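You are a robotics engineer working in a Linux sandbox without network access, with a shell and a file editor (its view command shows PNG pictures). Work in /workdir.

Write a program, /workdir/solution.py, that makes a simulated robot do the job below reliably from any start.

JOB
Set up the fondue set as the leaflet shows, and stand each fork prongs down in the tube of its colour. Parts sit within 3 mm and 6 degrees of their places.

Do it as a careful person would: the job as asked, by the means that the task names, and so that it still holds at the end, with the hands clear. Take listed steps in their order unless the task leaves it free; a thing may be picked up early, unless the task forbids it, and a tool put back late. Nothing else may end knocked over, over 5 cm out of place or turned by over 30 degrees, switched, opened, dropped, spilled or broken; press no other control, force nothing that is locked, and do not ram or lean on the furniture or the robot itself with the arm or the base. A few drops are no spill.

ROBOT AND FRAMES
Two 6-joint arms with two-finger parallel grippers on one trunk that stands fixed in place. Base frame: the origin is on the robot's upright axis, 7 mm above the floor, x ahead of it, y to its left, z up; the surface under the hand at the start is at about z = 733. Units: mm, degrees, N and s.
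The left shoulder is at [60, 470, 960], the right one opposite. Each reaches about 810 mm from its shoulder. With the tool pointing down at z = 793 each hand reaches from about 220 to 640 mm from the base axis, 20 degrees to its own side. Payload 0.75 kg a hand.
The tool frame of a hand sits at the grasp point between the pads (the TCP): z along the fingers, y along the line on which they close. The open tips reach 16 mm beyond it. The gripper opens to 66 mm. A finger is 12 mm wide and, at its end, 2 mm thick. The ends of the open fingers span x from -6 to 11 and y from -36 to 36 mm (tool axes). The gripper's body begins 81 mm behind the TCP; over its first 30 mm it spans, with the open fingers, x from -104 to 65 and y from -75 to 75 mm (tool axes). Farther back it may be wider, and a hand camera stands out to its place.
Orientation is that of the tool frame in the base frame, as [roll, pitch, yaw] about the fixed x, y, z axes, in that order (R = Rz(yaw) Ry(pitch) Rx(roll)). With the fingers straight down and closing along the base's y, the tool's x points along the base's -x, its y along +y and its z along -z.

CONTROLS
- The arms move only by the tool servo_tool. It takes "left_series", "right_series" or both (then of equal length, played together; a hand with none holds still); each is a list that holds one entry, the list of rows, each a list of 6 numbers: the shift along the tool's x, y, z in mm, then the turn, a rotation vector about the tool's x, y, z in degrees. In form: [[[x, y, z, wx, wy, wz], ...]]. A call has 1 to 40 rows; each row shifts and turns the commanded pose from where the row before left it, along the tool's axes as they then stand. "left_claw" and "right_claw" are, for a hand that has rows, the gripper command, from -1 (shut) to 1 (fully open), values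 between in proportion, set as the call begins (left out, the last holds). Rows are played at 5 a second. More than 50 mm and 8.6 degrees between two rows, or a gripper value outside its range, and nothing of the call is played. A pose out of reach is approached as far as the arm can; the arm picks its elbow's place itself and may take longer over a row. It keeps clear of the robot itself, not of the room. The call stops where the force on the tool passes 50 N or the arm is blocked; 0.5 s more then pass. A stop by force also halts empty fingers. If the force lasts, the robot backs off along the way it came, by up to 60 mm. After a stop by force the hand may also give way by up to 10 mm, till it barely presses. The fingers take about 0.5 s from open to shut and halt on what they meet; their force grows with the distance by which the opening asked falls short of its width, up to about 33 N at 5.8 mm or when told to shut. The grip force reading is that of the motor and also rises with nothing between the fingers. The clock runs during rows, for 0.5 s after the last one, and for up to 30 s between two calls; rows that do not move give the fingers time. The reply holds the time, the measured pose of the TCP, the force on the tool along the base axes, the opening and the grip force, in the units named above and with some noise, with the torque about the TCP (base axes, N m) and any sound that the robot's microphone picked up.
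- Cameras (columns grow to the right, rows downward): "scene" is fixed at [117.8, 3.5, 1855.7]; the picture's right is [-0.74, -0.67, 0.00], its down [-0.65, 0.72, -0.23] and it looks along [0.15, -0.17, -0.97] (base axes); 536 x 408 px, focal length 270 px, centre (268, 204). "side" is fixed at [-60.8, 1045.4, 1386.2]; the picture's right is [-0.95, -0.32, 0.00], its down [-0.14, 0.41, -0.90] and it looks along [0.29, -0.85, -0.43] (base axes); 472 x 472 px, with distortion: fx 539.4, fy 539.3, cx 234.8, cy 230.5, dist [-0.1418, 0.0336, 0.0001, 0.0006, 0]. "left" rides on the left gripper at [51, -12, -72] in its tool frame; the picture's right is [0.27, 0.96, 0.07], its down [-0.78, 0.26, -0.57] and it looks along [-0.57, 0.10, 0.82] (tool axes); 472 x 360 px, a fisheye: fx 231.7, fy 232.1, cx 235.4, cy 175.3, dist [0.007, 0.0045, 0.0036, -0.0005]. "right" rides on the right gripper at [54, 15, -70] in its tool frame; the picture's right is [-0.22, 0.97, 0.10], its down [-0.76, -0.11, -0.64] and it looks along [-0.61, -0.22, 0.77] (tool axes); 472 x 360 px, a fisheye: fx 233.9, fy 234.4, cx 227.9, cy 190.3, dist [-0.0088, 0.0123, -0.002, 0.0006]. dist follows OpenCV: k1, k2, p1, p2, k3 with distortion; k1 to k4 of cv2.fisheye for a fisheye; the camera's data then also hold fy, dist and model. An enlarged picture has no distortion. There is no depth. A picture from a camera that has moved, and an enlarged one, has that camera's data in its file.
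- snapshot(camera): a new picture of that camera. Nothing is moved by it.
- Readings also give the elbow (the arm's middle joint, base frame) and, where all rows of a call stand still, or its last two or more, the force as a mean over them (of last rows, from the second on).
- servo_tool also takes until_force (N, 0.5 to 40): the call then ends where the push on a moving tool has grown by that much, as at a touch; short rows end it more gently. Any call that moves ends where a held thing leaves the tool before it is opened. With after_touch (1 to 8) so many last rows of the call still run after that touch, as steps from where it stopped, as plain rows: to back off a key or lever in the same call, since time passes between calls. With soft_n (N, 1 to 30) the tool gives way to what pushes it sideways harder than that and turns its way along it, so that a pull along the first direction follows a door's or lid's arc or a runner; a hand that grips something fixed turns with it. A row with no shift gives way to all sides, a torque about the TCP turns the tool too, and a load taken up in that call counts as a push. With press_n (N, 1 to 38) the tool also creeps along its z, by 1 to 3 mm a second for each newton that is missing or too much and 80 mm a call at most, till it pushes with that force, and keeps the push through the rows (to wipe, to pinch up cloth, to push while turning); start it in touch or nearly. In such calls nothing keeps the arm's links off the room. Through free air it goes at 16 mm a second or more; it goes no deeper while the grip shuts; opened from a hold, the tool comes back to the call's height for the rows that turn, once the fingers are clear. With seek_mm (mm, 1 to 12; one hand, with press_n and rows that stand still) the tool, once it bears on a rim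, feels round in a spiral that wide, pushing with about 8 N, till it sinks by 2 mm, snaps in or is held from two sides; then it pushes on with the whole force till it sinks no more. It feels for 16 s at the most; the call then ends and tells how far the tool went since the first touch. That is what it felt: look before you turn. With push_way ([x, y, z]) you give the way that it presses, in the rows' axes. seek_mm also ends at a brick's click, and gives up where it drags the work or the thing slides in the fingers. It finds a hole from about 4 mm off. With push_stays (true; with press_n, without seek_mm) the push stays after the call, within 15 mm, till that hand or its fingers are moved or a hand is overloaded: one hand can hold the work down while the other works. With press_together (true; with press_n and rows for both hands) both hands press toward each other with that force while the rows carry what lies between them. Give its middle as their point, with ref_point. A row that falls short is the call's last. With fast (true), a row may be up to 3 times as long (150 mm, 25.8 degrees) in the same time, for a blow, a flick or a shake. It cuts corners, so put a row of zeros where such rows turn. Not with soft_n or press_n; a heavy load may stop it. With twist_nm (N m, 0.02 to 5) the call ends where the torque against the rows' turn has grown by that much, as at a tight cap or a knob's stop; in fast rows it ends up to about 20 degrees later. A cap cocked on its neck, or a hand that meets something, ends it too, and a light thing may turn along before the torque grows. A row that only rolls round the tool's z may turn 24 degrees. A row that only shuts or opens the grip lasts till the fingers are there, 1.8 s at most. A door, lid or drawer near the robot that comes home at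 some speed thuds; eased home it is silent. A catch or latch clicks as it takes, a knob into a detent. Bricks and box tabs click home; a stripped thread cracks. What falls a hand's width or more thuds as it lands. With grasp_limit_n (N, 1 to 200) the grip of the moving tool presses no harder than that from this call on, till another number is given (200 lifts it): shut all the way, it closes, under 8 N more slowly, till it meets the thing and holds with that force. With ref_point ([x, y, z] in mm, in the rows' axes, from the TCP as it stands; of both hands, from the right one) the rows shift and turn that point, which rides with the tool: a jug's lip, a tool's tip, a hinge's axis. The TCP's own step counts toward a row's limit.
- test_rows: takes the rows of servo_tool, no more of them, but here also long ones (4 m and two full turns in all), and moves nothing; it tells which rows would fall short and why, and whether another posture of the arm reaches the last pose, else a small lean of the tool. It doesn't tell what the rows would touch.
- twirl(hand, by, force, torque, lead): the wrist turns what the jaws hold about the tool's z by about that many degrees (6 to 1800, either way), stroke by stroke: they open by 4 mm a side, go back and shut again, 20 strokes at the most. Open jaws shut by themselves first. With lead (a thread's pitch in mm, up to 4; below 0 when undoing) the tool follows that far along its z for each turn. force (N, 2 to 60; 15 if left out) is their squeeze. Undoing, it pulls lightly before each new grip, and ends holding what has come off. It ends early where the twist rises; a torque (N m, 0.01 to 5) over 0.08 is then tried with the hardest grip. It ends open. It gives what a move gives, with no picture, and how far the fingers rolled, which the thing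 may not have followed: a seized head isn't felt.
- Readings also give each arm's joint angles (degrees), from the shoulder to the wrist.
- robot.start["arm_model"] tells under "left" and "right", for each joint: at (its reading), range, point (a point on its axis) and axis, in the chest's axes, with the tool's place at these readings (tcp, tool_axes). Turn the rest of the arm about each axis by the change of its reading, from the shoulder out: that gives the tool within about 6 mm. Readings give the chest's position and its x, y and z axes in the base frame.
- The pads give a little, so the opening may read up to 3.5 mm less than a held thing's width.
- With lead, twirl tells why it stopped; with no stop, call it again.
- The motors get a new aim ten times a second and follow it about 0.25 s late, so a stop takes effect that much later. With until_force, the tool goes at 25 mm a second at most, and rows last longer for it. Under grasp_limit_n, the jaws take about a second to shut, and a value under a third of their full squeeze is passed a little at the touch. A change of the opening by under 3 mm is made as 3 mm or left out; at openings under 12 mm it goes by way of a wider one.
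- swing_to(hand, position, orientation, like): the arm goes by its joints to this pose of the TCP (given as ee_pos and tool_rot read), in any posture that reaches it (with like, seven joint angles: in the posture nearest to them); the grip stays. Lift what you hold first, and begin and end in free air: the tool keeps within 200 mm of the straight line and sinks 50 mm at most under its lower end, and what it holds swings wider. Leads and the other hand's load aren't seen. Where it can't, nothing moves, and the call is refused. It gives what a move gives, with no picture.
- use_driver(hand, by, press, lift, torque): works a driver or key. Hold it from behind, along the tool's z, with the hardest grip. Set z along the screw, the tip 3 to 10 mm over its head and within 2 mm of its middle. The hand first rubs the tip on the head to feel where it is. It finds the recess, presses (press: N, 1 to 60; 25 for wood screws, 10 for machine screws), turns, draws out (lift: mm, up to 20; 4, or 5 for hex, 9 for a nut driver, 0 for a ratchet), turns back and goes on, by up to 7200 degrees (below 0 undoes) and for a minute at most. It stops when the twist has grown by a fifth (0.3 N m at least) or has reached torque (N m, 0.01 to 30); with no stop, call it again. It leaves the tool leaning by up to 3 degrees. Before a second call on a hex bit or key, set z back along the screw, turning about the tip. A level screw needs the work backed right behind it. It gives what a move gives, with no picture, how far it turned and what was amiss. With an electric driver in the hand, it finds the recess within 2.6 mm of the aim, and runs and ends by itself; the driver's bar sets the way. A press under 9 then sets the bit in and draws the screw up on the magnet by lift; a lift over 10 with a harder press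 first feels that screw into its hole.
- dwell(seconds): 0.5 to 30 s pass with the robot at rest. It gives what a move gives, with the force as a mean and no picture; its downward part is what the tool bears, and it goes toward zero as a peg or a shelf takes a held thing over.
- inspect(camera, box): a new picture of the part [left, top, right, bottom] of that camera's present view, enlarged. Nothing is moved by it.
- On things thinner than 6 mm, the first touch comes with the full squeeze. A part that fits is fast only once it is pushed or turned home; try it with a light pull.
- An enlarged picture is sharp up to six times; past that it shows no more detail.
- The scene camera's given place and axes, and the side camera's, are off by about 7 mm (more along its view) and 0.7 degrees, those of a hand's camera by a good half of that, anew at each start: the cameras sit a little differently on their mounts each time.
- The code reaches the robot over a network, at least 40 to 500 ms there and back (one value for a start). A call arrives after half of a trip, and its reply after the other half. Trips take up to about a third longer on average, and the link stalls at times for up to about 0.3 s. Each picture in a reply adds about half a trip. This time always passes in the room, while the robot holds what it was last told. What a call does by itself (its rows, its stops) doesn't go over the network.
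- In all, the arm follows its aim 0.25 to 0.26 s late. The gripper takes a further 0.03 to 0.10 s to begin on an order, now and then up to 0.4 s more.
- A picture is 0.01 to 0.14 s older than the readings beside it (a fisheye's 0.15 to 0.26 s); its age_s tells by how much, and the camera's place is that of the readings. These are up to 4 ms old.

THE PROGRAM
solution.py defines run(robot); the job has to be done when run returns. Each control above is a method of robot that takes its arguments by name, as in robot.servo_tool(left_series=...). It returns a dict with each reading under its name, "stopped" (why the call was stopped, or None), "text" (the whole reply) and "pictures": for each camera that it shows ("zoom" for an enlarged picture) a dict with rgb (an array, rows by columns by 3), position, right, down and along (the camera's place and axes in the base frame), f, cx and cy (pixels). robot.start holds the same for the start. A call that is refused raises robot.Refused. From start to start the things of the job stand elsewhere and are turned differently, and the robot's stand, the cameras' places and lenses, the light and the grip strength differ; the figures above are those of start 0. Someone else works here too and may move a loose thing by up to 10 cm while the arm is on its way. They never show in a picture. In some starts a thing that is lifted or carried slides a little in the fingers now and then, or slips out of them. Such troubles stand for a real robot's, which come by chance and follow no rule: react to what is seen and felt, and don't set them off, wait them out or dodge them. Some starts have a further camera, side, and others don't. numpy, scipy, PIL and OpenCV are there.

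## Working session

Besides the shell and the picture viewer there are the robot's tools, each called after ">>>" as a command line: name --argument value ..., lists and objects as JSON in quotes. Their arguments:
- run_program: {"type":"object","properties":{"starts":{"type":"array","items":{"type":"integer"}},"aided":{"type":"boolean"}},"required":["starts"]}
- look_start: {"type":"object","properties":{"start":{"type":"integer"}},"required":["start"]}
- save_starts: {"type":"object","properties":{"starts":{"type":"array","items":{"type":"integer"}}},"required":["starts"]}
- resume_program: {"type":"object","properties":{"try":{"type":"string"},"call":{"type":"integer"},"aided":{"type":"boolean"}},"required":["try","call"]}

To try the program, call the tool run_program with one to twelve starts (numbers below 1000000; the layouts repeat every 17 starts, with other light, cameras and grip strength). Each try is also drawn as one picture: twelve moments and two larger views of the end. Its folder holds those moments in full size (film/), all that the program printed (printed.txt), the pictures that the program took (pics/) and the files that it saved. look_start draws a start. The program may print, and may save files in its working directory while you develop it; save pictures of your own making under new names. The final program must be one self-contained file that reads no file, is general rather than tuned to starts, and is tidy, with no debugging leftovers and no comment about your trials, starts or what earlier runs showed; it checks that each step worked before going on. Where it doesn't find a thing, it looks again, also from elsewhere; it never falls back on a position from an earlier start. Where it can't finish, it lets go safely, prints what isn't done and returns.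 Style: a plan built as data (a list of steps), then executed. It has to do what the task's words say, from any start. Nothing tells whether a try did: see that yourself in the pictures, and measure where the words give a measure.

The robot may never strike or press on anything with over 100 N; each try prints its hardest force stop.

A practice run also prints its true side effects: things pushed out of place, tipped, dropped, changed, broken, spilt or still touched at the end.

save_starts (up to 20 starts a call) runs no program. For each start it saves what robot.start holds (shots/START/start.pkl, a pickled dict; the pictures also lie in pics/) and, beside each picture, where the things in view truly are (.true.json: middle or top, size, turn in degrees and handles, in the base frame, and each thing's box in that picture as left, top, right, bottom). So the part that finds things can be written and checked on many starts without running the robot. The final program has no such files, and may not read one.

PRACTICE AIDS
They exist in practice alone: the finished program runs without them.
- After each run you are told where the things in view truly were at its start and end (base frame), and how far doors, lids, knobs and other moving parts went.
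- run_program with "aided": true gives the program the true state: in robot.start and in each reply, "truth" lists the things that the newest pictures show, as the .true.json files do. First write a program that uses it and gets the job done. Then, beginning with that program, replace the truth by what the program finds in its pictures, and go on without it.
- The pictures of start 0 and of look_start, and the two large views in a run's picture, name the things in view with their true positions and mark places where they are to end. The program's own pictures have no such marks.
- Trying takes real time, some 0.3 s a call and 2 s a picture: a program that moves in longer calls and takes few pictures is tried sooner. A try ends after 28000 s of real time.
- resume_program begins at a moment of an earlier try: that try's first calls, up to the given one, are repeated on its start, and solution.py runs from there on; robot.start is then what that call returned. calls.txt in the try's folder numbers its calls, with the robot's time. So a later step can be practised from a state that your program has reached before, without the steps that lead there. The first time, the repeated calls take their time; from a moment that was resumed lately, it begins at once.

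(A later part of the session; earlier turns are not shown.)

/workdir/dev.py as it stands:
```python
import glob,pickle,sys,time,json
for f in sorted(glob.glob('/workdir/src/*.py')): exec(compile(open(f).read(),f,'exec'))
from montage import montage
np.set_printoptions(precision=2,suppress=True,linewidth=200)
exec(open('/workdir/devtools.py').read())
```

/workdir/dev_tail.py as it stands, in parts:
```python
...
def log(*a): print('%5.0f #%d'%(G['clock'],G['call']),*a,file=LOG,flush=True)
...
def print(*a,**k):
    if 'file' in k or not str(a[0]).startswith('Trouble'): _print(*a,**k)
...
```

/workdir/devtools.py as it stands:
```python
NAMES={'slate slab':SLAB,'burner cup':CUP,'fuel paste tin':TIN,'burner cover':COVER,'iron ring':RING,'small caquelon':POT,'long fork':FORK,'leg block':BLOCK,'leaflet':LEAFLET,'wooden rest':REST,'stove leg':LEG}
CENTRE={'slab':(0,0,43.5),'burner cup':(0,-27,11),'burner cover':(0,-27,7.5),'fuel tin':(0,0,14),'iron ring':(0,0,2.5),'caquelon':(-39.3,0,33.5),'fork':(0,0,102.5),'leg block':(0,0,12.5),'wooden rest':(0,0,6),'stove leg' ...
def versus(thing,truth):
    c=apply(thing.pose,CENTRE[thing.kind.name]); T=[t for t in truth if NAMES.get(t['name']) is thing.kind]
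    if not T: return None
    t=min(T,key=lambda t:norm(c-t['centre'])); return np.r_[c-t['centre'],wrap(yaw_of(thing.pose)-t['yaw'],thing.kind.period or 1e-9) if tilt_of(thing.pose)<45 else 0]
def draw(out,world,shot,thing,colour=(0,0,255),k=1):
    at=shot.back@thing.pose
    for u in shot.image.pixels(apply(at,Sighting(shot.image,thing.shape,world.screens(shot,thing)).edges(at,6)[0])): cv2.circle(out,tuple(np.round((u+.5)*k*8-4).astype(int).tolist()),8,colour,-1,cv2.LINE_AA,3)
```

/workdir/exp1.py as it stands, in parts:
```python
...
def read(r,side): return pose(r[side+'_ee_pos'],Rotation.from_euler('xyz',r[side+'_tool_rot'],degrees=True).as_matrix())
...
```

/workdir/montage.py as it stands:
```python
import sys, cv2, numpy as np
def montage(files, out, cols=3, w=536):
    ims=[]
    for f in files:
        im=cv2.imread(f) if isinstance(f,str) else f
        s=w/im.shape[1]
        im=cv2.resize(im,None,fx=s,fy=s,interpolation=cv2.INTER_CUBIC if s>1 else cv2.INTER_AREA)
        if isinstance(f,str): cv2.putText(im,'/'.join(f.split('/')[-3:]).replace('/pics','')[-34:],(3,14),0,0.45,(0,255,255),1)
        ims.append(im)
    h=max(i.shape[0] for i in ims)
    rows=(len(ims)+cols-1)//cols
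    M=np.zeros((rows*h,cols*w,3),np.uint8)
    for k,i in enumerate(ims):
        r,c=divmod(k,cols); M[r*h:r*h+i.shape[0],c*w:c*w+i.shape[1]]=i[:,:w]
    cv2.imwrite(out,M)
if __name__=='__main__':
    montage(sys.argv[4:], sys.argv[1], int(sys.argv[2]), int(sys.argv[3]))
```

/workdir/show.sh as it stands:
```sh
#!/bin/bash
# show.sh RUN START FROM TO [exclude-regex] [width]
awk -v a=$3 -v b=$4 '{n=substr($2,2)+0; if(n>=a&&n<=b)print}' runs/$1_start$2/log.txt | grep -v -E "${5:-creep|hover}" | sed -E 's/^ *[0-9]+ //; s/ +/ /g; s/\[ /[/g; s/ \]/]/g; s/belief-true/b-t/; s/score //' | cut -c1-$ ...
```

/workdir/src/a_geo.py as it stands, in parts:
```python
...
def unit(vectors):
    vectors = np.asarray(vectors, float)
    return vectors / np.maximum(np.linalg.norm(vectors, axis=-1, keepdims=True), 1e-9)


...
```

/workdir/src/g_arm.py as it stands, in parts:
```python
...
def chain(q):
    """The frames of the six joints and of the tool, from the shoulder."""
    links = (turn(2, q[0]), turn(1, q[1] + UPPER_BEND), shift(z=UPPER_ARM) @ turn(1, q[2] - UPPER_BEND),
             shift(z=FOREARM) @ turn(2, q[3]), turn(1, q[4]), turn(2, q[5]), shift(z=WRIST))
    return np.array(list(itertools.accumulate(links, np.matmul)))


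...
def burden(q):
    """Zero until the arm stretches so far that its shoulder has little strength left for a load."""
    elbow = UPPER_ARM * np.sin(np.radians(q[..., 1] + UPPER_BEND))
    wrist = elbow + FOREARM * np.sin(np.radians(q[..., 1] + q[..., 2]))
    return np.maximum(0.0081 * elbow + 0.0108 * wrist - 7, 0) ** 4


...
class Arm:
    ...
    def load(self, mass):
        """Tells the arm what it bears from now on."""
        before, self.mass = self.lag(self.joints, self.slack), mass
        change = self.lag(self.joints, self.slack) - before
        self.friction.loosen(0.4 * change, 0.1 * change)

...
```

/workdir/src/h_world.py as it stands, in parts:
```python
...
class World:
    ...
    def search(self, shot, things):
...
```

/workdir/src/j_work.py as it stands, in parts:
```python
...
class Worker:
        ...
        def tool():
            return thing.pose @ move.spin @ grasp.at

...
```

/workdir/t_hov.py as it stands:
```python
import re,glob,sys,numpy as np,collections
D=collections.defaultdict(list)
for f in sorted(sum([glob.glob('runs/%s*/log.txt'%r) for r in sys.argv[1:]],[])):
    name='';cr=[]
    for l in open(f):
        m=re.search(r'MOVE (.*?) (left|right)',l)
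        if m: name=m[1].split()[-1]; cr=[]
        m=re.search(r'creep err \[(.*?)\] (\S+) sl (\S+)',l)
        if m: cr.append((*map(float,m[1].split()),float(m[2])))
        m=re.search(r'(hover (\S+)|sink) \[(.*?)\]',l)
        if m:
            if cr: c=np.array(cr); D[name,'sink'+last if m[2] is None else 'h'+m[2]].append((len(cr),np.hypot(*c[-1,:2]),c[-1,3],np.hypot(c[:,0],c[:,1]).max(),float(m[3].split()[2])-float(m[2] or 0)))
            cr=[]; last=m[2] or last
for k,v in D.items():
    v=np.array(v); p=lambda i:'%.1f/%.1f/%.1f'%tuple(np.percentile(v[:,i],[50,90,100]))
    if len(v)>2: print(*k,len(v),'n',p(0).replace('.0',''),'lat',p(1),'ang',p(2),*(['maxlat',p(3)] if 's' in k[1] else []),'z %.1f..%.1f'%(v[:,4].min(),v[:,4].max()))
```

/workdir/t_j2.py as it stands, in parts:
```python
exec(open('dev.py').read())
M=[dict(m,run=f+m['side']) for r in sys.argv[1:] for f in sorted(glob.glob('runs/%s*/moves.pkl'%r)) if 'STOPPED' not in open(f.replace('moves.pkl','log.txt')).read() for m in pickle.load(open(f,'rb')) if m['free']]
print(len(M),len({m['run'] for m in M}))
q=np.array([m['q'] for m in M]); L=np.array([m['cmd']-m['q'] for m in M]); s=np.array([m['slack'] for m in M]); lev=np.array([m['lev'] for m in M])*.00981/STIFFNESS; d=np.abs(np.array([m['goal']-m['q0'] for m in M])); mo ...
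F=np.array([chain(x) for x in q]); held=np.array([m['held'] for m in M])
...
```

>>> run_program --starts '[4,8,10,11,12,13,14,15,16]' --aided true

```text
start 4: the program ran to its end; ended at 1319 s after 871 calls; force stops 0; side effects: none; picture: runs/029_start4/film.png
truly, at the start (base frame, mm): slate slab middle [515.0, -206.0, 775.0], turned -113.0 degrees; burner cup middle [333.0, -193.0, 742.0], turned 149.0 degrees; fuel paste tin middle [317.0, -329.0, 745.0], turned 64.0 degrees; burner cover middle [349.0, -19.0, 739.0], turned -15.0 degrees; stove leg middle [300.0, -448.0, 781.0], turned -49.0 degrees; stove leg middle [292.0, -489.0, 781.0], turned -78.0 degrees; stove leg middle [285.0, -531.0, 781.0], turned -134.0 degrees; iron ring middle [561.0, 109.0, 746.0], turned 67.0 degrees; small caquelon middle [488.0, -586.0, 765.0], turned 29.0 degrees; long fork middle [483.0, 188.0, 737.0], turned -111.0 degrees; long fork middle [442.0, 163.0, 737.0], turned -110.0 degrees; long fork middle [382.0, 157.0, 737.0], turned -104.0 degrees; long fork middle [331.0, 144.0, 737.0], turned -100.0 degrees; leg block middle [292.0, -489.0, 744.0], turned -100.0 degrees; wooden rest middle [562.0, 105.0, 737.0], turned -124.0 degrees; leaflet middle [805.0, -291.0, 864.0], turned -102.0 degrees
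truly, at the end (base frame, mm): slate slab middle [515.0, -206.0, 775.0], turned -113.0 degrees; burner cup middle [511.0, -147.0, 759.0], turned -131.0 degrees; fuel paste tin middle [531.0, -165.0, 766.0], turned -5.0 degrees; burner cover middle [504.0, -160.0, 778.0], turned -99.0 degrees; stove leg middle [479.0, -205.0, 793.0], turned 74.0 degrees; stove leg middle [524.0, -99.0, 793.0], turned 147.0 degrees; stove leg middle [593.0, -190.0, 793.0], turned 78.0 degrees; iron ring middle [532.0, -165.0, 831.0], turned 7.0 degrees; small caquelon middle [546.0, -130.0, 867.0], turned -112.0 degrees; long fork middle [526.0, -333.0, 850.0], turned -95.0 degrees; long fork middle [410.0, -283.0, 851.0], turned 5.0 degrees; long fork middle [492.0, -323.0, 851.0], turned -108.0 degrees; long fork middle [454.0, -295.0, 850.0], turned 143.0 degrees; leg block middle [292.0, -489.0, 744.0], turned -101.0 degrees
The fondue set is set up.

start 8: the program ran to its end; ended at 1923 s after 1226 calls; force stops 0; side effects: none; picture: runs/029_start8/film.png
truly, at the start (base frame, mm): slate slab middle [553.0, -72.0, 778.0], turned -84.0 degrees; burner cup middle [324.0, -60.0, 746.0], turned -71.0 degrees; fuel paste tin middle [343.0, -275.0, 749.0], turned 35.0 degrees; burner cover middle [381.0, 43.0, 742.0], turned 24.0 degrees; stove leg middle [350.0, -390.0, 784.0], turned -95.0 degrees; stove leg middle [340.0, -431.0, 784.0], turned 130.0 degrees; stove leg middle [329.0, -471.0, 784.0], turned -102.0 degrees; iron ring middle [564.0, 224.0, 749.0], turned 83.0 degrees; small caquelon middle [600.0, -397.0, 768.0], turned -7.0 degrees; long fork middle [276.0, 312.0, 741.0], turned 97.0 degrees; long fork middle [322.0, 255.0,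 741.0], turned 93.0 degrees; long fork middle [380.0, 244.0, 741.0], turned 86.0 degrees; long fork middle [433.0, 269.0, 741.0], turned 76.0 degrees; leg block middle [340.0, -431.0, 747.0], turned -105.0 degrees
truly, at the end (base frame, mm): slate slab middle [553.0, -72.0, 778.0], turned -84.0 degrees; burner cup middle [523.0, -22.0, 763.0], turned -101.0 degrees; fuel paste tin middle [549.0, -28.0, 770.0], turned 115.0 degrees; burner cover middle [524.0, -37.0, 781.0], turned -69.0 degrees; stove leg middle [522.0, -88.0, 796.0], turned -149.0 degrees; stove leg middle [509.0, 26.0, 796.0], turned 63.0 degrees; stove leg middle [614.0, -20.0, 796.0], turned -155.0 degrees; iron ring middle [549.0, -28.0, 834.0], turned 36.0 degrees; small caquelon middle [544.0, 12.0, 870.0], turned -83.0 degrees; long fork middle [635.0, -179.0, 855.0], turned -111.0 degrees; long fork middle [504.0, -195.0, 854.0], turned -82.0 degrees; long fork middle [592.0, -181.0, 854.0], turned -95.0 degrees; long fork middle [547.0, -190.0, 854.0], turned -82.0 degrees; leg block middle [339.0, -432.0, 747.0], turned -105.0 degrees
The fondue set is set up.

start 10: the program ran to its end; ended at 1425 s after 924 calls; force stops 1, the hardest at 50 N; side effects: none; picture: runs/029_start10/film.png
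truly, at the start (base frame, mm): slate slab middle [589.0, -117.0, 780.0], turned -91.0 degrees; burner cup middle [346.0, -156.0, 747.0], turned 173.0 degrees; fuel paste tin middle [451.0, -310.0, 750.0], turned -51.0 degrees; burner cover middle [358.0, -29.0, 744.0], turned 57.0 degrees; stove leg middle [467.0, -402.0, 786.0], turned -102.0 degrees; stove leg middle [468.0, -444.0, 786.0], turned 35.0 degrees; stove leg middle [469.0, -486.0, 786.0], turned 162.0 degrees; iron ring middle [623.0, 125.0, 751.0], turned 100.0 degrees; small caquelon middle [716.0, -427.0, 770.0], turned 2.0 degrees; long fork middle [424.0, 169.0, 742.0], turned -101.0 degrees; long fork middle [396.0, 185.0, 742.0], turned -95.0 degrees; long fork middle [282.0, 171.0, 742.0], turned -87.0 degrees; long fork middle [333.0, 225.0, 742.0], turned -73.0 degrees; leg block middle [468.0, -444.0, 749.0], turned -89.0 degrees
truly, at the end (base frame, mm): slate slab middle [589.0, -117.0, 780.0], turned -91.0 degrees; burner cup middle [565.0, -63.0, 764.0], turned -107.0 degrees; fuel paste tin middle [591.0, -70.0, 771.0], turned 26.0 degrees; burner cover middle [565.0, -76.0, 783.0], turned -77.0 degrees; stove leg middle [656.0, -73.0, 798.0], turned -1.0 degrees; stove leg middle [559.0, -14.0, 798.0], turned 120.0 degrees; stove leg middle [556.0, -128.0, 798.0], turned 138.0 degrees; iron ring middle [590.0, -71.0, 836.0], turned 28.0 degrees; small caquelon middle [591.0, -32.0, 872.0], turned -91.0 degrees; long fork middle [658.0, -232.0, 856.0], turned 165.0 degrees; long fork middle [517.0, -223.0, 856.0], turned 150.0 degrees; long fork middle [607.0, -234.0, 856.0], turned 150.0 degrees; long fork middle [564.0, -229.0, 856.0], turned 149.0 degrees
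The fondue set is set up.

start 11: the program ran to its end; ended at 1997 s after 1199 calls; force stops 6, the hardest at 50 N; side effects: none; picture: runs/029_start11/film.png
truly, at the start (base frame, mm): slate slab middle [603.0, -80.0, 782.0], turned -89.0 degrees; burner cup middle [427.0, -173.0, 749.0], turned 102.0 degrees; fuel paste tin middle [283.0, -184.0, 752.0], turned -94.0 degrees; burner cover middle [373.0, -43.0, 746.0], turned -12.0 degrees; stove leg middle [371.0, -355.0, 788.0], turned -54.0 degrees; stove leg middle [389.0, -393.0, 788.0], turned 44.0 degrees; stove leg middle [408.0, -430.0, 788.0], turned 103.0 degrees; iron ring middle [548.0, 250.0, 753.0], turned -65.0 degrees; small caquelon middle [583.0, -382.0, 772.0], turned 50.0 degrees; long fork middle [366.0, 249.0, 744.0], turned -98.0 degrees; long fork middle [268.0, 284.0, 744.0], turned 96.0 degrees; long fork middle [309.0, 263.0, 744.0], turned -81.0 degrees; long fork middle [422.0, 274.0, 744.0], turned 93.0 degrees; wooden rest middle [551.0, 252.0, 744.0], turned -85.0 degrees; leg block middle [389.0, -393.0, 751.0], turned -64.0 degrees
truly, at the end (base frame, mm): slate slab middle [603.0, -80.0, 782.0], turned -89.0 degrees; burner cup middle [575.0, -28.0, 766.0], turned -104.0 degrees; fuel paste tin middle [601.0, -34.0, 773.0], turned 122.0 degrees; burner cover middle [575.0, -44.0, 785.0], turned -69.0 degrees; stove leg middle [668.0, -34.0, 800.0], turned 43.0 degrees; stove leg middle [568.0, 21.0, 800.0], turned 124.0 degrees; stove leg middle [571.0, -93.0, 800.0], turned -177.0 degrees; iron ring middle [603.0, -34.0, 838.0], turned 151.0 degrees; small caquelon middle [376.0, -196.0, 772.0], turned 176.0 degrees; long fork middle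 [676.0, -192.0, 858.0], turned -117.0 degrees; long fork middle [545.0, -193.0, 858.0], turned -87.0 degrees; long fork middle [626.0, -197.0, 858.0], turned -103.0 degrees; long fork middle [588.0, -197.0, 858.0], turned 154.0 degrees
Not done: set the caquelon on the ring.

start 12: the program ran to its end; ended at 1613 s after 870 calls; force stops 0; side effects: none; picture: runs/029_start12/film.png
truly, at the start (base frame, mm): slate slab middle [593.0, -117.0, 782.0], turned -89.0 degrees; burner cup middle [368.0, -137.0, 749.0], turned 144.0 degrees; fuel paste tin middle [352.0, -282.0, 752.0], turned 106.0 degrees; burner cover middle [357.0, 0.0, 746.0], turned -82.0 degrees; stove leg middle [389.0, -476.0, 788.0], turned -102.0 degrees; stove leg middle [363.0, -509.0, 788.0], turned -85.0 degrees; stove leg middle [336.0, -542.0, 788.0], turned -9.0 degrees; iron ring middle [547.0, 158.0, 753.0], turned 125.0 degrees; small caquelon middle [565.0, -406.0, 772.0], turned -179.0 degrees; long fork middle [360.0, 208.0, 744.0], turned -94.0 degrees; long fork middle [407.0, 202.0, 744.0], turned -89.0 degrees; long fork middle [325.0, 198.0, 744.0], turned -89.0 degrees; long fork middle [445.0, 208.0, 744.0], turned -93.0 degrees; leg block middle [363.0, -509.0, 751.0], turned -128.0 degrees; wooden rest middle [547.0, 160.0, 744.0], turned -78.0 degrees
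truly, at the end (base frame, mm): slate slab middle [593.0, -117.0, 782.0], turned -89.0 degrees; burner cup middle [566.0, -66.0, 766.0], turned -104.0 degrees; fuel paste tin middle [592.0, -72.0, 773.0], turned -176.0 degrees; burner cover middle [567.0, -80.0, 785.0], turned -74.0 degrees; stove leg middle [560.0, -131.0, 800.0], turned -1.0 degrees; stove leg middle [558.0, -16.0, 800.0], turned -91.0 degrees; stove leg middle [658.0, -71.0, 800.0], turned -29.0 degrees; iron ring middle [592.0, -72.0, 838.0], turned 31.0 degrees; small caquelon middle [592.0, -33.0, 874.0], turned -89.0 degrees; long fork middle [663.0, -227.0, 858.0], turned -117.0 degrees; long fork middle [527.0, -234.0, 858.0], turned 137.0 degrees; long fork middle [611.0, -228.0, 857.0], turned -100.0 degrees; long fork middle [571.0, -234.0, 858.0], turned 153.0 degrees; leg block middle [361.0, -508.0, 751.0], turned -130.0 degrees
The fondue set is set up.

start 13: the program ran to its end; ended at 1433 s after 979 calls; force stops 0; side effects: none; picture: runs/029_start13/film.png
truly, at the start (base frame, mm): slate slab middle [582.0, -120.0, 777.0], turned -106.0 degrees; burner cup middle [412.0, -115.0, 745.0], turned 169.0 degrees; fuel paste tin middle [368.0, -243.0, 748.0], turned -42.0 degrees; burner cover middle [393.0, 47.0, 741.0], turned -18.0 degrees; stove leg middle [395.0, -330.0, 783.0], turned 54.0 degrees; stove leg middle [396.0, -372.0, 783.0], turned -57.0 degrees; stove leg middle [397.0, -414.0, 783.0], turned -91.0 degrees; iron ring middle [646.0, 162.0, 748.0], turned -82.0 degrees; small caquelon middle [557.0, -469.0, 767.0], turned 16.0 degrees; long fork middle [406.0, 301.0, 740.0], turned -105.0 degrees; long fork middle [529.0, 265.0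, 740.0], turned 86.0 degrees; long fork middle [473.0, 239.0, 740.0], turned 77.0 degrees; long fork middle [362.0, 266.0, 740.0], turned -94.0 degrees; leg block middle [396.0, -372.0, 746.0], turned -89.0 degrees; wooden rest middle [644.0, 161.0, 740.0], turned -93.0 degrees
truly, at the end (base frame, mm): slate slab middle [584.0, -119.0, 777.0], turned -106.0 degrees; burner cup middle [573.0, -61.0, 762.0], turned -124.0 degrees; fuel paste tin middle [595.0, -77.0, 769.0], turned 46.0 degrees; burner cover middle [569.0, -76.0, 780.0], turned -91.0 degrees; stove leg middle [660.0, -94.0, 795.0], turned 114.0 degrees; iron ring middle [597.0, -76.0, 833.0], turned -106.0 degrees; small caquelon middle [608.0, -37.0, 869.0], turned -106.0 degrees; long fork middle [620.0, -246.0, 853.0], turned -103.0 degrees; long fork middle [485.0, -211.0, 853.0], turned 136.0 degrees; long fork middle [575.0, -227.0, 853.0], turned -89.0 degrees; long fork middle [534.0, -225.0, 853.0], turned -88.0 degrees
The fondue set is set up.

start 14: the program ran to its end; ended at 1688 s after 986 calls; force stops 0; side effects: none; picture: runs/029_start14/film.png
truly, at the start (base frame, mm): slate slab middle [538.0, -55.0, 783.0], turned -168.0 degrees; burner cup middle [604.0, -226.0, 751.0], turned 100.0 degrees; fuel paste tin middle [336.0, -102.0, 754.0], turned 27.0 degrees; burner cover middle [277.0, 15.0, 747.0], turned 6.0 degrees; stove leg middle [353.0, -265.0, 789.0], turned -135.0 degrees; stove leg middle [345.0, -307.0, 789.0], turned -33.0 degrees; stove leg middle [338.0, -348.0, 789.0], turned 62.0 degrees; iron ring middle [502.0, 176.0, 754.0], turned -84.0 degrees; small caquelon middle [610.0, -434.0, 773.0], turned 125.0 degrees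; long fork middle [301.0, 237.0, 746.0], turned -102.0 degrees; long fork middle [392.0, 216.0, 746.0], turned -85.0 degrees; long fork middle [338.0, 117.0, 746.0], turned -95.0 degrees; long fork middle [216.0, 209.0, 746.0], turned -93.0 degrees; leg block middle [345.0, -307.0, 752.0], turned -100.0 degrees; wooden rest middle [498.0, 179.0, 746.0], turned -92.0 degrees
truly, at the end (base frame, mm): slate slab middle [538.0, -55.0, 783.0], turned -168.0 degrees; burner cup middle [583.0, -19.0, 768.0], turned 178.0 degrees; fuel paste tin middle [583.0, -47.0, 775.0], turned 89.0 degrees; burner cover middle [571.0, -23.0, 786.0], turned -153.0 degrees; stove leg middle [519.0, -26.0, 801.0], turned 171.0 degrees; stove leg middle [595.0, -111.0, 801.0], turned -102.0 degrees; stove leg middle [631.0, -2.0, 801.0], turned -20.0 degrees; iron ring middle [582.0, -47.0, 839.0], turned 71.0 degrees; small caquelon middle [621.0, -37.0, 875.0], turned -168.0 degrees; long fork middle [438.0, -144.0, 859.0], turned -78.0 degrees; long fork middle [413.0, -17.0, 859.0], turned 177.0 degrees; long fork middle [432.0, -94.0, 859.0], turned -61.0 degrees; long fork middle [421.0, -62.0, 859.0], turned 84.0 degrees
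The fondue set is set up.

start 15: the program ran to its end; ended at 1690 s after 1131 calls; force stops 2, the hardest at 50 N; side effects: none; picture: runs/029_start15/film.png
truly, at the start (base frame, mm): slate slab middle [555.0, -44.0, 776.0], turned -91.0 degrees; burner cup middle [342.0, 144.0, 743.0], turned 178.0 degrees; fuel paste tin middle [376.0, -204.0, 746.0], turned 168.0 degrees; burner cover middle [417.0, -18.0, 740.0], turned 172.0 degrees; stove leg middle [404.0, -339.0, 782.0], turned 23.0 degrees; stove leg middle [407.0, -381.0, 782.0], turned 87.0 degrees; stove leg middle [409.0, -422.0, 782.0], turned 108.0 degrees; iron ring middle [571.0, 290.0, 747.0], turned 135.0 degrees; small caquelon middle [603.0, -342.0, 766.0], turned -116.0 degrees; long fork middle [278.0, 357.0, 739.0], turned 98.0 degrees; long fork middle [430.0, 370.0, 739.0], turned 89.0 degrees; long fork middle [390.0, 303.0, 739.0], turned 100.0 degrees; long fork middle [359.0, 326.0, 739.0], turned 99.0 degrees; wooden rest middle [572.0, 286.0, 738.0], turned -46.0 degrees; leg block middle [407.0, -381.0, 745.0], turned -87.0 degrees
truly, at the end (base frame, mm): slate slab middle [556.0, -44.0, 776.0], turned -91.0 degrees; burner cup middle [530.0, 8.0, 760.0], turned -104.0 degrees; fuel paste tin middle [556.0, 1.0, 767.0], turned -103.0 degrees; burner cover middle [529.0, -6.0, 779.0], turned -76.0 degrees; stove leg middle [623.0, 0.0, 794.0], turned 124.0 degrees; stove leg middle [524.0, 59.0, 794.0], turned -140.0 degrees; stove leg middle [522.0, -56.0, 794.0], turned 89.0 degrees; iron ring middle [556.0, 1.0, 832.0], turned 149.0 degrees; small caquelon middle [557.0, 41.0, 868.0], turned -91.0 degrees; long fork middle [620.0,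 -158.0, 852.0], turned -105.0 degrees; long fork middle [486.0, -152.0, 852.0], turned 149.0 degrees; long fork middle [572.0, -155.0, 852.0], turned -106.0 degrees; long fork middle [528.0, -154.0, 852.0], turned -108.0 degrees
The fondue set is set up.

start 16: the program ran to its end; ended at 1565 s after 1057 calls; force stops 0; side effects: none; picture: runs/029_start16/film.png
truly, at the start (base frame, mm): slate slab middle [549.0, -128.0, 781.0], turned -108.0 degrees; burner cup middle [362.0, -114.0, 749.0], turned -102.0 degrees; fuel paste tin middle [321.0, -301.0, 752.0], turned -157.0 degrees; burner cover middle [378.0, 32.0, 745.0], turned 105.0 degrees; stove leg middle [336.0, -377.0, 787.0], turned -7.0 degrees; stove leg middle [332.0, -419.0, 787.0], turned 129.0 degrees; stove leg middle [327.0, -461.0, 787.0], turned -21.0 degrees; iron ring middle [617.0, 174.0, 752.0], turned 95.0 degrees; small caquelon middle [554.0, -388.0, 771.0], turned -28.0 degrees; long fork middle [319.0, 203.0, 744.0], turned 83.0 degrees; long fork middle [350.0, 212.0, 744.0], turned -95.0 degrees; long fork middle [419.0, 212.0, 744.0], turned -85.0 degrees; long fork middle [471.0, 154.0, 744.0], turned 84.0 degrees; wooden rest middle [620.0, 176.0, 744.0], turned -108.0 degrees; leg block middle [332.0, -419.0, 750.0], turned -96.0 degrees
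truly, at the end (base frame, mm): slate slab middle [549.0, -128.0, 781.0], turned -108.0 degrees; burner cup middle [541.0, -70.0, 766.0], turned -122.0 degrees; fuel paste tin middle [564.0, -84.0, 773.0], turned -40.0 degrees; burner cover middle [537.0, -84.0, 784.0], turned -93.0 degrees; stove leg middle [514.0, -129.0, 799.0], turned -64.0 degrees; stove leg middle [549.0, -20.0, 799.0], turned -3.0 degrees; stove leg middle [626.0, -105.0, 799.0], turned -167.0 degrees; iron ring middle [564.0, -85.0, 837.0], turned 132.0 degrees; small caquelon middle [575.0, -48.0, 873.0], turned -108.0 degrees; long fork middle [579.0, -251.0, 857.0], turned 149.0 degrees; long fork middle [453.0, -219.0, 857.0], turned 132.0 degrees; long fork middle [538.0, -236.0, 857.0], turned -92.0 degrees; long fork middle [496.0, -232.0, 857.0], turned -78.0 degrees; leg block middle [331.0, -419.0, 750.0], turned -97.0 degrees
The fondue set is set up.
```

```bash
cd /workdir && ls runs/029_start4 | grep -v jpg | head -20 | tr '\n' ' '; cat > lg.sh <<'EOF'
#!/bin/bash
# short view of the logs of a run
for d in runs/$1_start*; do echo "== ${d##*start}: $(grep END $d/log.txt | tr -s ' ') $(grep -E 'TROUBLE|SOUND|Error|NOT FOUND' $d/log.txt | sed -E 's/^ *[0-9]+ //; s/TROUBLE (the )?//; s/ arm was stopped \(stopped in row/ stop/; s/\((left|right) hand\): (the)?//; s/\(the readings.*//; s/held thing left the tool.*/slip/; s/force on the tool.*/force/; s/ +/ /g' | cut -c1-60 | head -${2:-12} | tr '\n' ';')"; echo "   $(grep -o -E '[a-z]+\*? [0-9./]+ MOVED [0-9. ]+' $d/log.txt | awk '$4>3||/\*/{printf "%s %s/%s; ",$1,$4,$5}' | cut -c1-120) $(grep DONE $d/log.txt | sed -E 's/.*DONE (burner |fuel |stove |iron )?(...).*error ([0-9.]+).*/\2 \3/' | awk '$2>0.45{printf "%s %s ",$1,$2}') offers+$(grep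 -c -E 'hover (8.5|20.5|12.5|25.5|11.5|9.5|72.5)' $d/log.txt | awk '{print $1-12}')"; done
EOF
./lg.sh 029; python3 t_hov.py 029 | grep -E 'sink[0-9]+\.5' | cut -c1-100
```

```text
calls.txt film film.png log.txt moves.pkl pics printed.txt solution.py start.pkl state349.pkl state377.pkl state611.pkl == 10:  1423 #924 END real 1341 #451 right stop 3 force;#843 red fork isn't where it was;
   bloc 3.1/0.9; rest 5.9/3.6;  cov 0.60 red 0.57  offers+3
== 11:  1992 #1199 END real 1742 #535 right stop 1 force;#537 right stop 8 force;#538 right stop 9 force;#583 caquelon doesn't sit in the hand as it should;#624 caquelon doesn't sit in the hand as it should;#665 caquelon doesn't sit in the hand as it should;#727 right stop 5 force;#729 right stop 7 force;#730 right stop 9 force;#771 caquelon doesn't sit in the hand as it should;
    cov 0.65  offers+6
== 12:  1605 #870 END real 1408 #527 green fork isn't where it was;#701 slab isn't where it was;
    gre 0.66  offers+2
== 13:  1431 #979 END real 1386 #805 slab isn't where it was;
   cup* 0.3/1.0;  cov 0.48  offers+6
== 14:  1683 #986 END real 1519 #525 slab isn't where it was;#567 slab isn't where it was;#854 slab isn't where it was;#899 slab isn't where it was;
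    cup 0.46  offers+0
== 15:  1689 #1131 END real 1662 #71 slab isn't where it was;#606 right stop 6 force;#608 right stop 7 force;#977 yellow fork isn't where it was;
   cup* 0.2/1.4;  cov 1.63 cov 3.59  offers+8
== 16:  1563 #1057 END real 1458 #624 fingers don't get down to the green fork;#654 fingers don't get down to the green fork;#670 yellow fork isn't where it was;#826 slab isn't where it was;#882 slab isn't where it was;
   cup* 0.1/1.6; rest 10.6/1.8; gree 21.1/6.3;  cov 0.57 caq 0.75  offers+2
== 4:  1318 #871 END real 1304 #349 left stop 14 slip;#377 fingers don't get down to the iron ring;#611 green fork isn't where it was;
   rest 8.3/0.2; red 33.0/13.3;  cov 0.48 caq 0.55  offers+2
== 8:  1920 #1226 END real 1743 #769 slab isn't where it was;#835 slab isn't where it was;#1002 slab isn't where it was;#1070 slab isn't where it was;#1140 slab isn't where it was;
     offers+8
cup sink8.5 9 n 2/3/3 lat 0.9/1.2/1.3 ang 0.4/0.8/1.0 maxlat 1.2/1.7/1.8 z -0.6..3.2
tin sink20.5 11 n 3/4/4 lat 0.8/3.8/4.1 ang 0.5/0.8/0.9 maxlat 1.4/3.8/4.1 z 0.2..17.7
cover sink12.5 14 n 3/4/5 lat 1.3/3.5/6.8 ang 0.7/1.2/1.3 maxlat 1.6/3.7/6.8 z -0.9..9.8
leg sink25.5 31 n 4/6/7 lat 0.9/2.2/5.0 ang 0.6/1.1/1.5 maxlat 1.7/2.5/5.0 z 1.1..21.7
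ring sink11.5 12 n 3/4/4 lat 0.9/2.7/3.8 ang 0.8/1.1/1.6 maxlat 1.5/2.7/3.8 z 0.4..11.1
caquelon sink9.5 11 n 3/3/4 lat 0.9/2.1/3.1 ang 0.7/1.0/1.5 maxlat 1.8/3.1/4.7 z 0.7..7.9
fork sink72.5 57 n 9/11/12 lat 1.2/2.7/3.3 ang 0.9/1.6/2.2 maxlat 2.0/3.2/3.9 z -0.2..72.9
```

```bash
cd /workdir && ./show.sh 029 8 746 769 'creep|tilt' 80 | tail -24; for x in 8:835 8:1002 12:701 13:805 14:525 14:567 14:854 16:826 15:71; do ./show.sh 029 ${x%:*} $((${x#*:}-2)) ${x#*:} 'creep|tilt|TROUBLE' 42 | sed -E 's/ d .*//; s/#[0-9]+ //' | tr '\n' ';'; echo; done
```

```text
#748 pic 179 slab 0.63 len 285 d [-0.8 -0.6 0.3 -0.1 0.2 -0.1] 
#748 pic 180 slab 0.00 len 0 d [0. -0. -0. 0. 0. 0.] MISS
#748 pic 179 yellow fork 0.39 len 18 d [-0.4 0.1 -0. 0.1 0.2 0.1] 
#748 pic 180 yellow fork 0.73 len 105 d [-3.5 -0.8 -0.8 -0.5 1.6 -1.4] 
#749 pic 181 slab 0.66 len 265 d [-0. -0. -0. 0. 0. -0.] 
#749 pic 181 yellow fork 0.00 len 0 d [-0. -0. -0. 0. 0. 0.] MISS
#750 pic 182 slab 0.68 len 444 d [0. -0.2 -0.5 -0. -0. -0.1] 
#750 pic 182 yellow fork 0.67 len 190 d [2. 0.7 0. 0.3 -1.2 1.4] 
#752 hover 77 [0.9 -0.1 77.7]
#754 pic 183 slab 0.65 len 345 d [0.2 0. -0.1 0. -0. -0.] 
#754 pic 184 slab 0.00 len 0 d [0. -0. 0. 0. 0. 0.] MISS
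#754 pic 183 yellow fork 0.63 len 17 d [0.4 0.1 0. 0.1 -0.2 0.1] 
#754 pic 184 yellow fork 0.74 len 102 d [-1.9 -0.6 -0.1 -0.3 1.1 -1.2] 
#755 pic 185 slab 0.68 len 311 d [0. -0. -0. 0. 0. -0.] 
#755 pic 185 yellow fork 0.00 len 0 d [0. -0. 0. 0. 0. 0.] MISS
#756 pic 186 slab 0.69 len 451 d [0. -0.1 -0.1 -0. -0.1 0.] 
#756 pic 186 yellow fork 0.67 len 201 d [1.8 0.5 0.1 0.3 -1.1 1.3] 
#760 hover 72.5 [-0.1 0.6 72.3]
#767 sink [-1.5 -0.8 3.9]
#769 pic 187 slab 0.28 len 286 d [-0.1 -0.1 0.6 0. 0. -0.] MISS
#769 pic 188 slab 0.00 len 0 d [0. 0. -0. 0. 0. 0.] MISS
#769 pic 187 yellow fork 0.36 len 18 d [0.2 0.1 0. 0. -0.1 0.3] MISS
#769 pic 188 yellow fork 0.75 len 105 d [-1.6 -0.1 -0.1 0. 1. -1.] 
#769 TROUBLE the slab isn't where it was
sink [0.5 1.1 1.7];pic 205 slab 0.29 len 269;pic 206 slab 0.00 len 0;pic 205 yellow fork 0.68 len 26;pic 206 yellow fork 0.71 len 98;
sink [-2.2 -1. 3.6];pic 246 slab 0.26 len 280;pic 247 slab 0.00 len 0;pic 246 yellow fork 0.48 len 16;pic 247 yellow fork 0.75 len 99;
sink [0. 0.1 1.6];pic 172 slab 0.20 len 236;pic 173 slab 0.00 len 0;pic 172 yellow fork 0.39 len 21;pic 173 yellow fork 0.74 len 102;
sink [0.2 -0.5 1.4];pic 191 slab 0.29 len 271;pic 192 slab 0.00 len 0;pic 191 yellow fork 0.50 len 43;pic 192 yellow fork 0.64 len 102;
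hover 77 [-0.6 0.2 77.4];pic 115 slab 0.01 len 43;pic 116 slab 0.00 len 0;pic 115 red fork 0.93 len 17;pic 116 red fork 0.72 len 111;
pic 123 slab 0.63 len 2464;pic 124 slab 0.00 len 0;pic 125 slab 0.33 len 52;pic 124 red fork 0.74 len 106;pic 125 red fork 0.93 len 17;
hover 77 [-0. 0.3 76.9];pic 210 slab 0.01 len 47;pic 211 slab 0.00 len 0;pic 210 red fork 0.80 len 17;pic 211 red fork 0.73 len 113;
hover 77 [0.5 -0.6 77.5];pic 205 slab 0.00 len 0;pic 206 slab 0.34 len 230;pic 205 red fork 0.53 len 97;pic 206 red fork 0.42 len 87;
hover 13 [1.2 0.4 13.2];pic 15 slab 0.28 len 769;pic 16 slab 0.24 len 689;pic 15 burner cup 0.66 len 457;pic 16 burner cup 0.60 len 332;
```

```bash
cd /workdir && python3 montage.py v/m.jpg 3 440 runs/029_start8/o{182,187,188}.jpg runs/029_start14/o115.jpg runs/029_start16/o206.jpg runs/029_start15/o015.jpg
```

```text
(no output)
```

View /workdir/v/m.jpg

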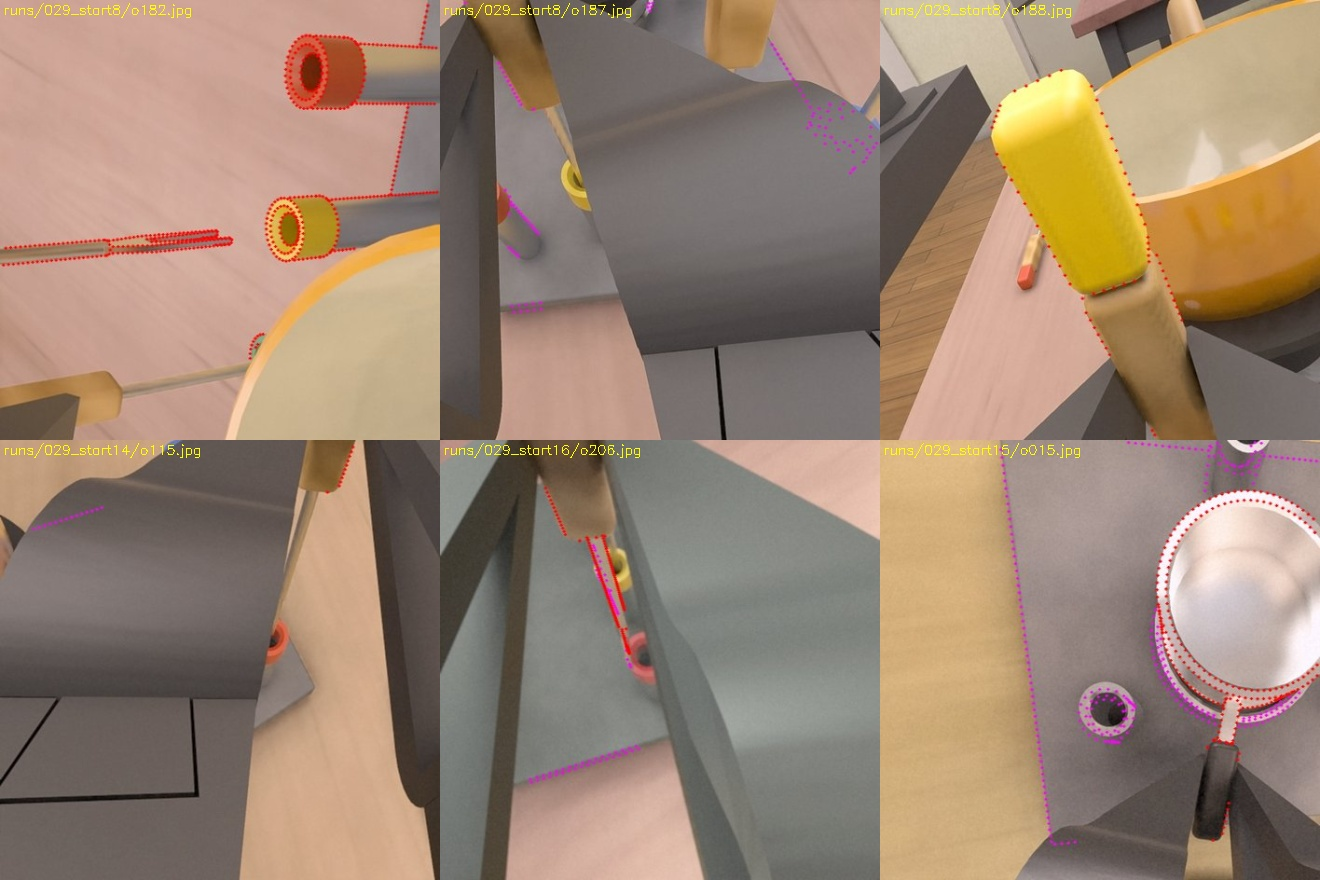

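```bash
cd /workdir && ./show.sh 029 15 64 71 'creep|tilt|cup' 80; echo; cat > t_stop.py <<'EOF'
exec(open('dev.py').read())
import re
for f in sorted(glob.glob('runs/%s*/log.txt'%sys.argv[1])):
    for l in open(f):
        m=re.search(r'MOVE (.*?) (left|right) cost (\S+) grasp (\d+)',l)
        if m: mv=m[1][-6:]+' '+m[3]+' g'+m[4]
        m=re.search(r'#(\d+) STOPPED (\[.*?\]) (\[.*?\]) (\S+)',l)
        if m and float(m[4])>1:
            j=eval(m[3]); q=np.array([j[0],j[1],j[3],j[4],j[5],j[6]]); print(f[14:16],m[1],mv,np.round(eval(m[2])),q.round(),'w %.2f'%(7+burden(q)**.25),m[4])
EOF
python3 t_stop.py 029; ./show.sh 029 11 520 538 'pic' 100 | cut -c1-90 | tail -16
```

```text
#64 travel left err [-0.2 -0.2 0.1] q [-52 49 67 25 41 123] open 11.4
#66 pic 13 slab 0.66 len 672 d [-1.2 0.4 -0.6 0.1 0.1 0.1] 
#66 pic 14 slab 0.62 len 872 d [-0.1 -0.1 -0.2 -0.2 0. 0.] 
#69 hover 13 [1.2 0.4 13.2]
#71 pic 15 slab 0.28 len 769 d [0.2 0.6 0.2 0. 0. -0.] MISS
#71 pic 16 slab 0.24 len 689 d [0.7 0.5 0.2 0.1 0. -0.2] MISS
#71 TROUBLE the slab isn't where it was

10 451 quelon 19.7 g340 [-20.   1.  -1.] [ -1.  55.  58.  39.  48. 108.] w 8.25 3.8
11 535 quelon 3.5 g169 [-14. -13.  -4.] [  41.   43.   60.  -26.   46. -124.] w 7.84 5.6
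11 537 quelon 3.5 g169 [-18. -17.  -6.] [  43.   43.   59.  -28.   54. -118.] w 7.85 5.6
11 538 quelon 3.5 g169 [-2. -0. -0.] [  46.   43.   60.  -31.   61. -107.] w 7.84 5.6
11 727 quelon 5.8 g151 [ -9. -10.  -3.] [  44.   45.   59.  -34.   54. -100.] w 7.94 4.4
11 729 quelon 5.8 g151 [-6. -8. -2.] [ 47.  45.  56. -33.  65. -98.] w 7.97 4.4
11 730 quelon 5.8 g151 [-8. -6. -3.] [ 50.  45.  56. -34.  73. -89.] w 7.97 4.0
15 606 quelon 4.3 g55 [-4. -3. -2.] [ 42.  43.  63.  31.  48. -66.] w 7.82 2.9
15 608 quelon 4.3 g55 [-16. -14.  -4.] [ 40.  42.  62.  28.  53. -62.] w 7.78 2.9
#527 caquelon tilt 0.4 true [-86. 3.5 142.5] yaw 0 tilt 1 b-t [0.4 -1. 0.3]
#527 entered False 7.4 2.8
#528 creep err [2.1 -0.2 -6.6] 0.6 sl +-0-++ open 5.6
#529 creep err [1.9 0.9 -3.1] 0.6 sl 0-0++- open 5.6
#530 creep err [-0.2 0.2 -4.6] 1.1 sl 0-0++- open 5.6
#531 creep err [-0.9 -1.1 -5.5] 1.3 sl 0-0-++ open 5.6
#532 creep err [1.2 -0.5 -2.] 1.0 sl 0-0--+ open 5.6
#533 creep err [0.6 0.6 -1.9] 0.9 sl 0-0++- open 5.6
#534 creep err [-0.1 -0.2 -2.6] 1.2 sl 0-0++- open 5.6
#535 STOPPED [-14.2, -12.7, -4.2] [40.6, 42.9, 0.0, 60.4, -26.5, 45.5, -123.8] 5.6
#535 TROUBLE the right arm was stopped (stopped in row 1 (right hand): the force on the to
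#536 straight err [-1.2 -0.7 -12.5] 1.2 open 5.6
#537 STOPPED [-18.1, -16.6, -5.6] [43.1, 42.9, 0.0, 59.2, -28.4, 54.3, -118.4] 5.6
#537 TROUBLE the right arm was stopped (stopped in row 8 (right hand): the force on the to
#538 STOPPED [-1.7, -0.5, -0.3] [46.2, 42.8, 0.0, 59.9, -31.2, 60.9, -107.0] 5.6
#538 TROUBLE the right arm was stopped (stopped in row 9 (right hand): the force on the to
```

```bash
cd /workdir && cat > t_sat.py <<'EOF'
exec(open('dev.py').read())
import re
def feats(q,lev):
    F=chain(q); h=unit(F[4,:3,3]*[1,1,0]); return F[2,:3,3]@h,F[4,:3,3]@h,F[6,:3,2]@h,abs(lev)
for f in sorted(sum([glob.glob('runs/%s*/moves.pkl'%r) for r in sys.argv[1:]],[])):
    M=pickle.load(open(f,'rb')); out=f[5:8]+'/'+f[14:16].strip('/')
    stops=[int(m[1]) for l in open(f.replace('moves.pkl','log.txt')) if (m:=re.search(r'#(\d+) TROUBLE.*the force on',l))]
    for held in('iron ring','caquelon'):
        up=[m for m in M if m['held']==held and m['goal'][1]-m['q0'][1]<-.7]
        if not up: continue
        own=lambda m:np.dot(feats(m['q0'],0),(.0094,.0153,.88,0))
        ok=[m for m in up if m['q'][1]-m['goal'][1]<.6]; bad=[m for m in M if m['held']==held and m['call']+1 in stops]
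        dn=[m for m in M if m['held']==held and m['free'] and abs(m['slack'][1])>.9 and abs(m['q'][1]-m['goal'][1])<.5]
        b=max(ok,key=own); out+='  %s ok %.2f/%d'%(held[-4:],own(b),abs(b['lev'][1]))+''.join(' BAD %.2f/%d'%(own(m),abs(m['lev'][1])) for m in bad[:1])
    e=[m for m in M if m['held'] not in('iron ring','caquelon') and m['goal'][1]-m['q0'][1]<-.7 and m['q'][1]-m['goal'][1]<.6]
    print(out,' light %.2f'%max(map(own,e)))
EOF
python3 t_sat.py 024 029
```

```text
Traceback (most recent call last):
  File "/workdir/t_sat.py", line 12, in <module>
    ok=[m for m in up if m['q'][1]-m['goal'][1]<.6]; bad=[m for m in M if m['held']==held and m['call']+1 in stops]
                                                                                              ~^^^^^^^^
KeyError: 'call'
```

```bash
cd /workdir && sed -i "s/m\['call'\]/m.get('call',0)/" t_sat.py; python3 t_sat.py 029; ./show.sh 029 11 578 583 'creep|tilt' 90; grep -E 'MOVE caq|grip 0 -> [0-6]\.' runs/029_start11/log.txt | sed -E 's/.*(MOVE caquelon|grip 0)//; s/real.*//' | tr -s ' ' | tr '\n' ';'
```

```text
029/10  ring ok 10.97/651  elon ok 10.20/610  light 11.80
029/11  ring ok 11.14/694  elon ok 9.31/558 BAD 11.06/701  light 12.35
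029/12  ring ok 10.38/579  elon ok 10.41/668  light 11.93
029/13  ring ok 11.13/662  elon ok 9.80/525  light 11.72
029/14  ring ok 9.61/441  elon ok 8.79/510  light 12.20
029/15  ring ok 9.41/532  elon ok 11.08/693 BAD 10.97/688  light 12.17
029/16  ring ok 10.42/631  elon ok 10.51/506  light 11.61
029/4  ring ok 10.54/615  elon ok 10.46/456  light 11.88
029/8  ring ok 9.88/560  elon ok 9.73/572  light 11.86
#579 pic 132 caquelon 0.32 len 205 d [1.1 -1.3 1.3 0.3 0.4 -1.2] MISS
#579 pic 133 caquelon 0.29 len 362 d [0.1 -1.4 0.4 0.1 -0.4 -0.2] MISS
#581 pic 134 caquelon 0.33 len 236 d [1.1 -1.4 1.2 0.3 0.3 -1.2] MISS
#581 pic 135 caquelon 0.32 len 672 d [0.4 -1.2 0.7 0.3 -0.4 -0.4] MISS
#583 pic 136 caquelon 0.32 len 235 d [1.1 -1.4 1.1 0.2 0.4 -1.3] MISS
#583 pic 137 caquelon 0.32 len 674 d [0.3 -1.3 0.7 0.3 -0.3 -0.4] MISS
#583 TROUBLE the caquelon doesn't sit in the hand as it should
 -> 4.0 31.7; right cost 7.6 grasp 337 [ 331.5 -196. 763.6] ; -> 2.8 32.3; right cost 3.5 grasp 169 final ; -> 5.6 32.0; right cost 3.7 grasp 37 final ; -> 5.2 32.3; right cost 4.5 grasp 19 final ; -> 2.8 31.6; right cost 5.2 grasp 37 final ; -> 5.2 32.6; right cost 5.8 grasp 151 final ; -> 4.0 32.2; right cost 5.8 grasp 55 final ; -> 2.8 31.4;
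```

```bash
cd /workdir && sed -i 's#\*.00981/STIFFNESS#*.00981*COMPLIANCE#' t_j2.py && python3 t_j2.py 029 | sed -E 's/ x [-0-9.]+//'; python3 montage.py v/m.jpg 2 500 runs/029_start11/o{134,135}.jpg
```

```text
1665 10
1 477 one 0.002 s 0.217 sfar -0.021 sd 0.15 heavy 0.20
2 1265 one -0.093 s 0.536 T 0.149 sT 0.070 ring 0.135 sring 0.043 pot 0.207 spot 0.071 sfar 0.017 sd 0.22 heavy 0.16
3 685 one -0.118 s 0.422 T 0.029 sT 0.006 ring 0.156 sring -0.155 pot 0.121 spot 0.038 sfar 0.009 sd 0.30 heavy 0.28
4 1175 one -0.001 s 0.109 T 0.607 sT 0.061 ring 0.108 sring -0.109 pot 0.082 spot -0.077 sfar 0.032 sd 0.23 heavy 0.33
5 1379 one -0.034 s 0.209 T 0.284 sT -0.047 ring 0.361 sring -0.223 pot 0.463 spot 0.061 sfar 0.030 sd 0.26 heavy 0.31
6 1316 one -0.006 s 0.151 ring 0.129 sring -0.037 pot 0.192 spot 0.023 sfar 0.072 sd 0.30 heavy 0.37
```

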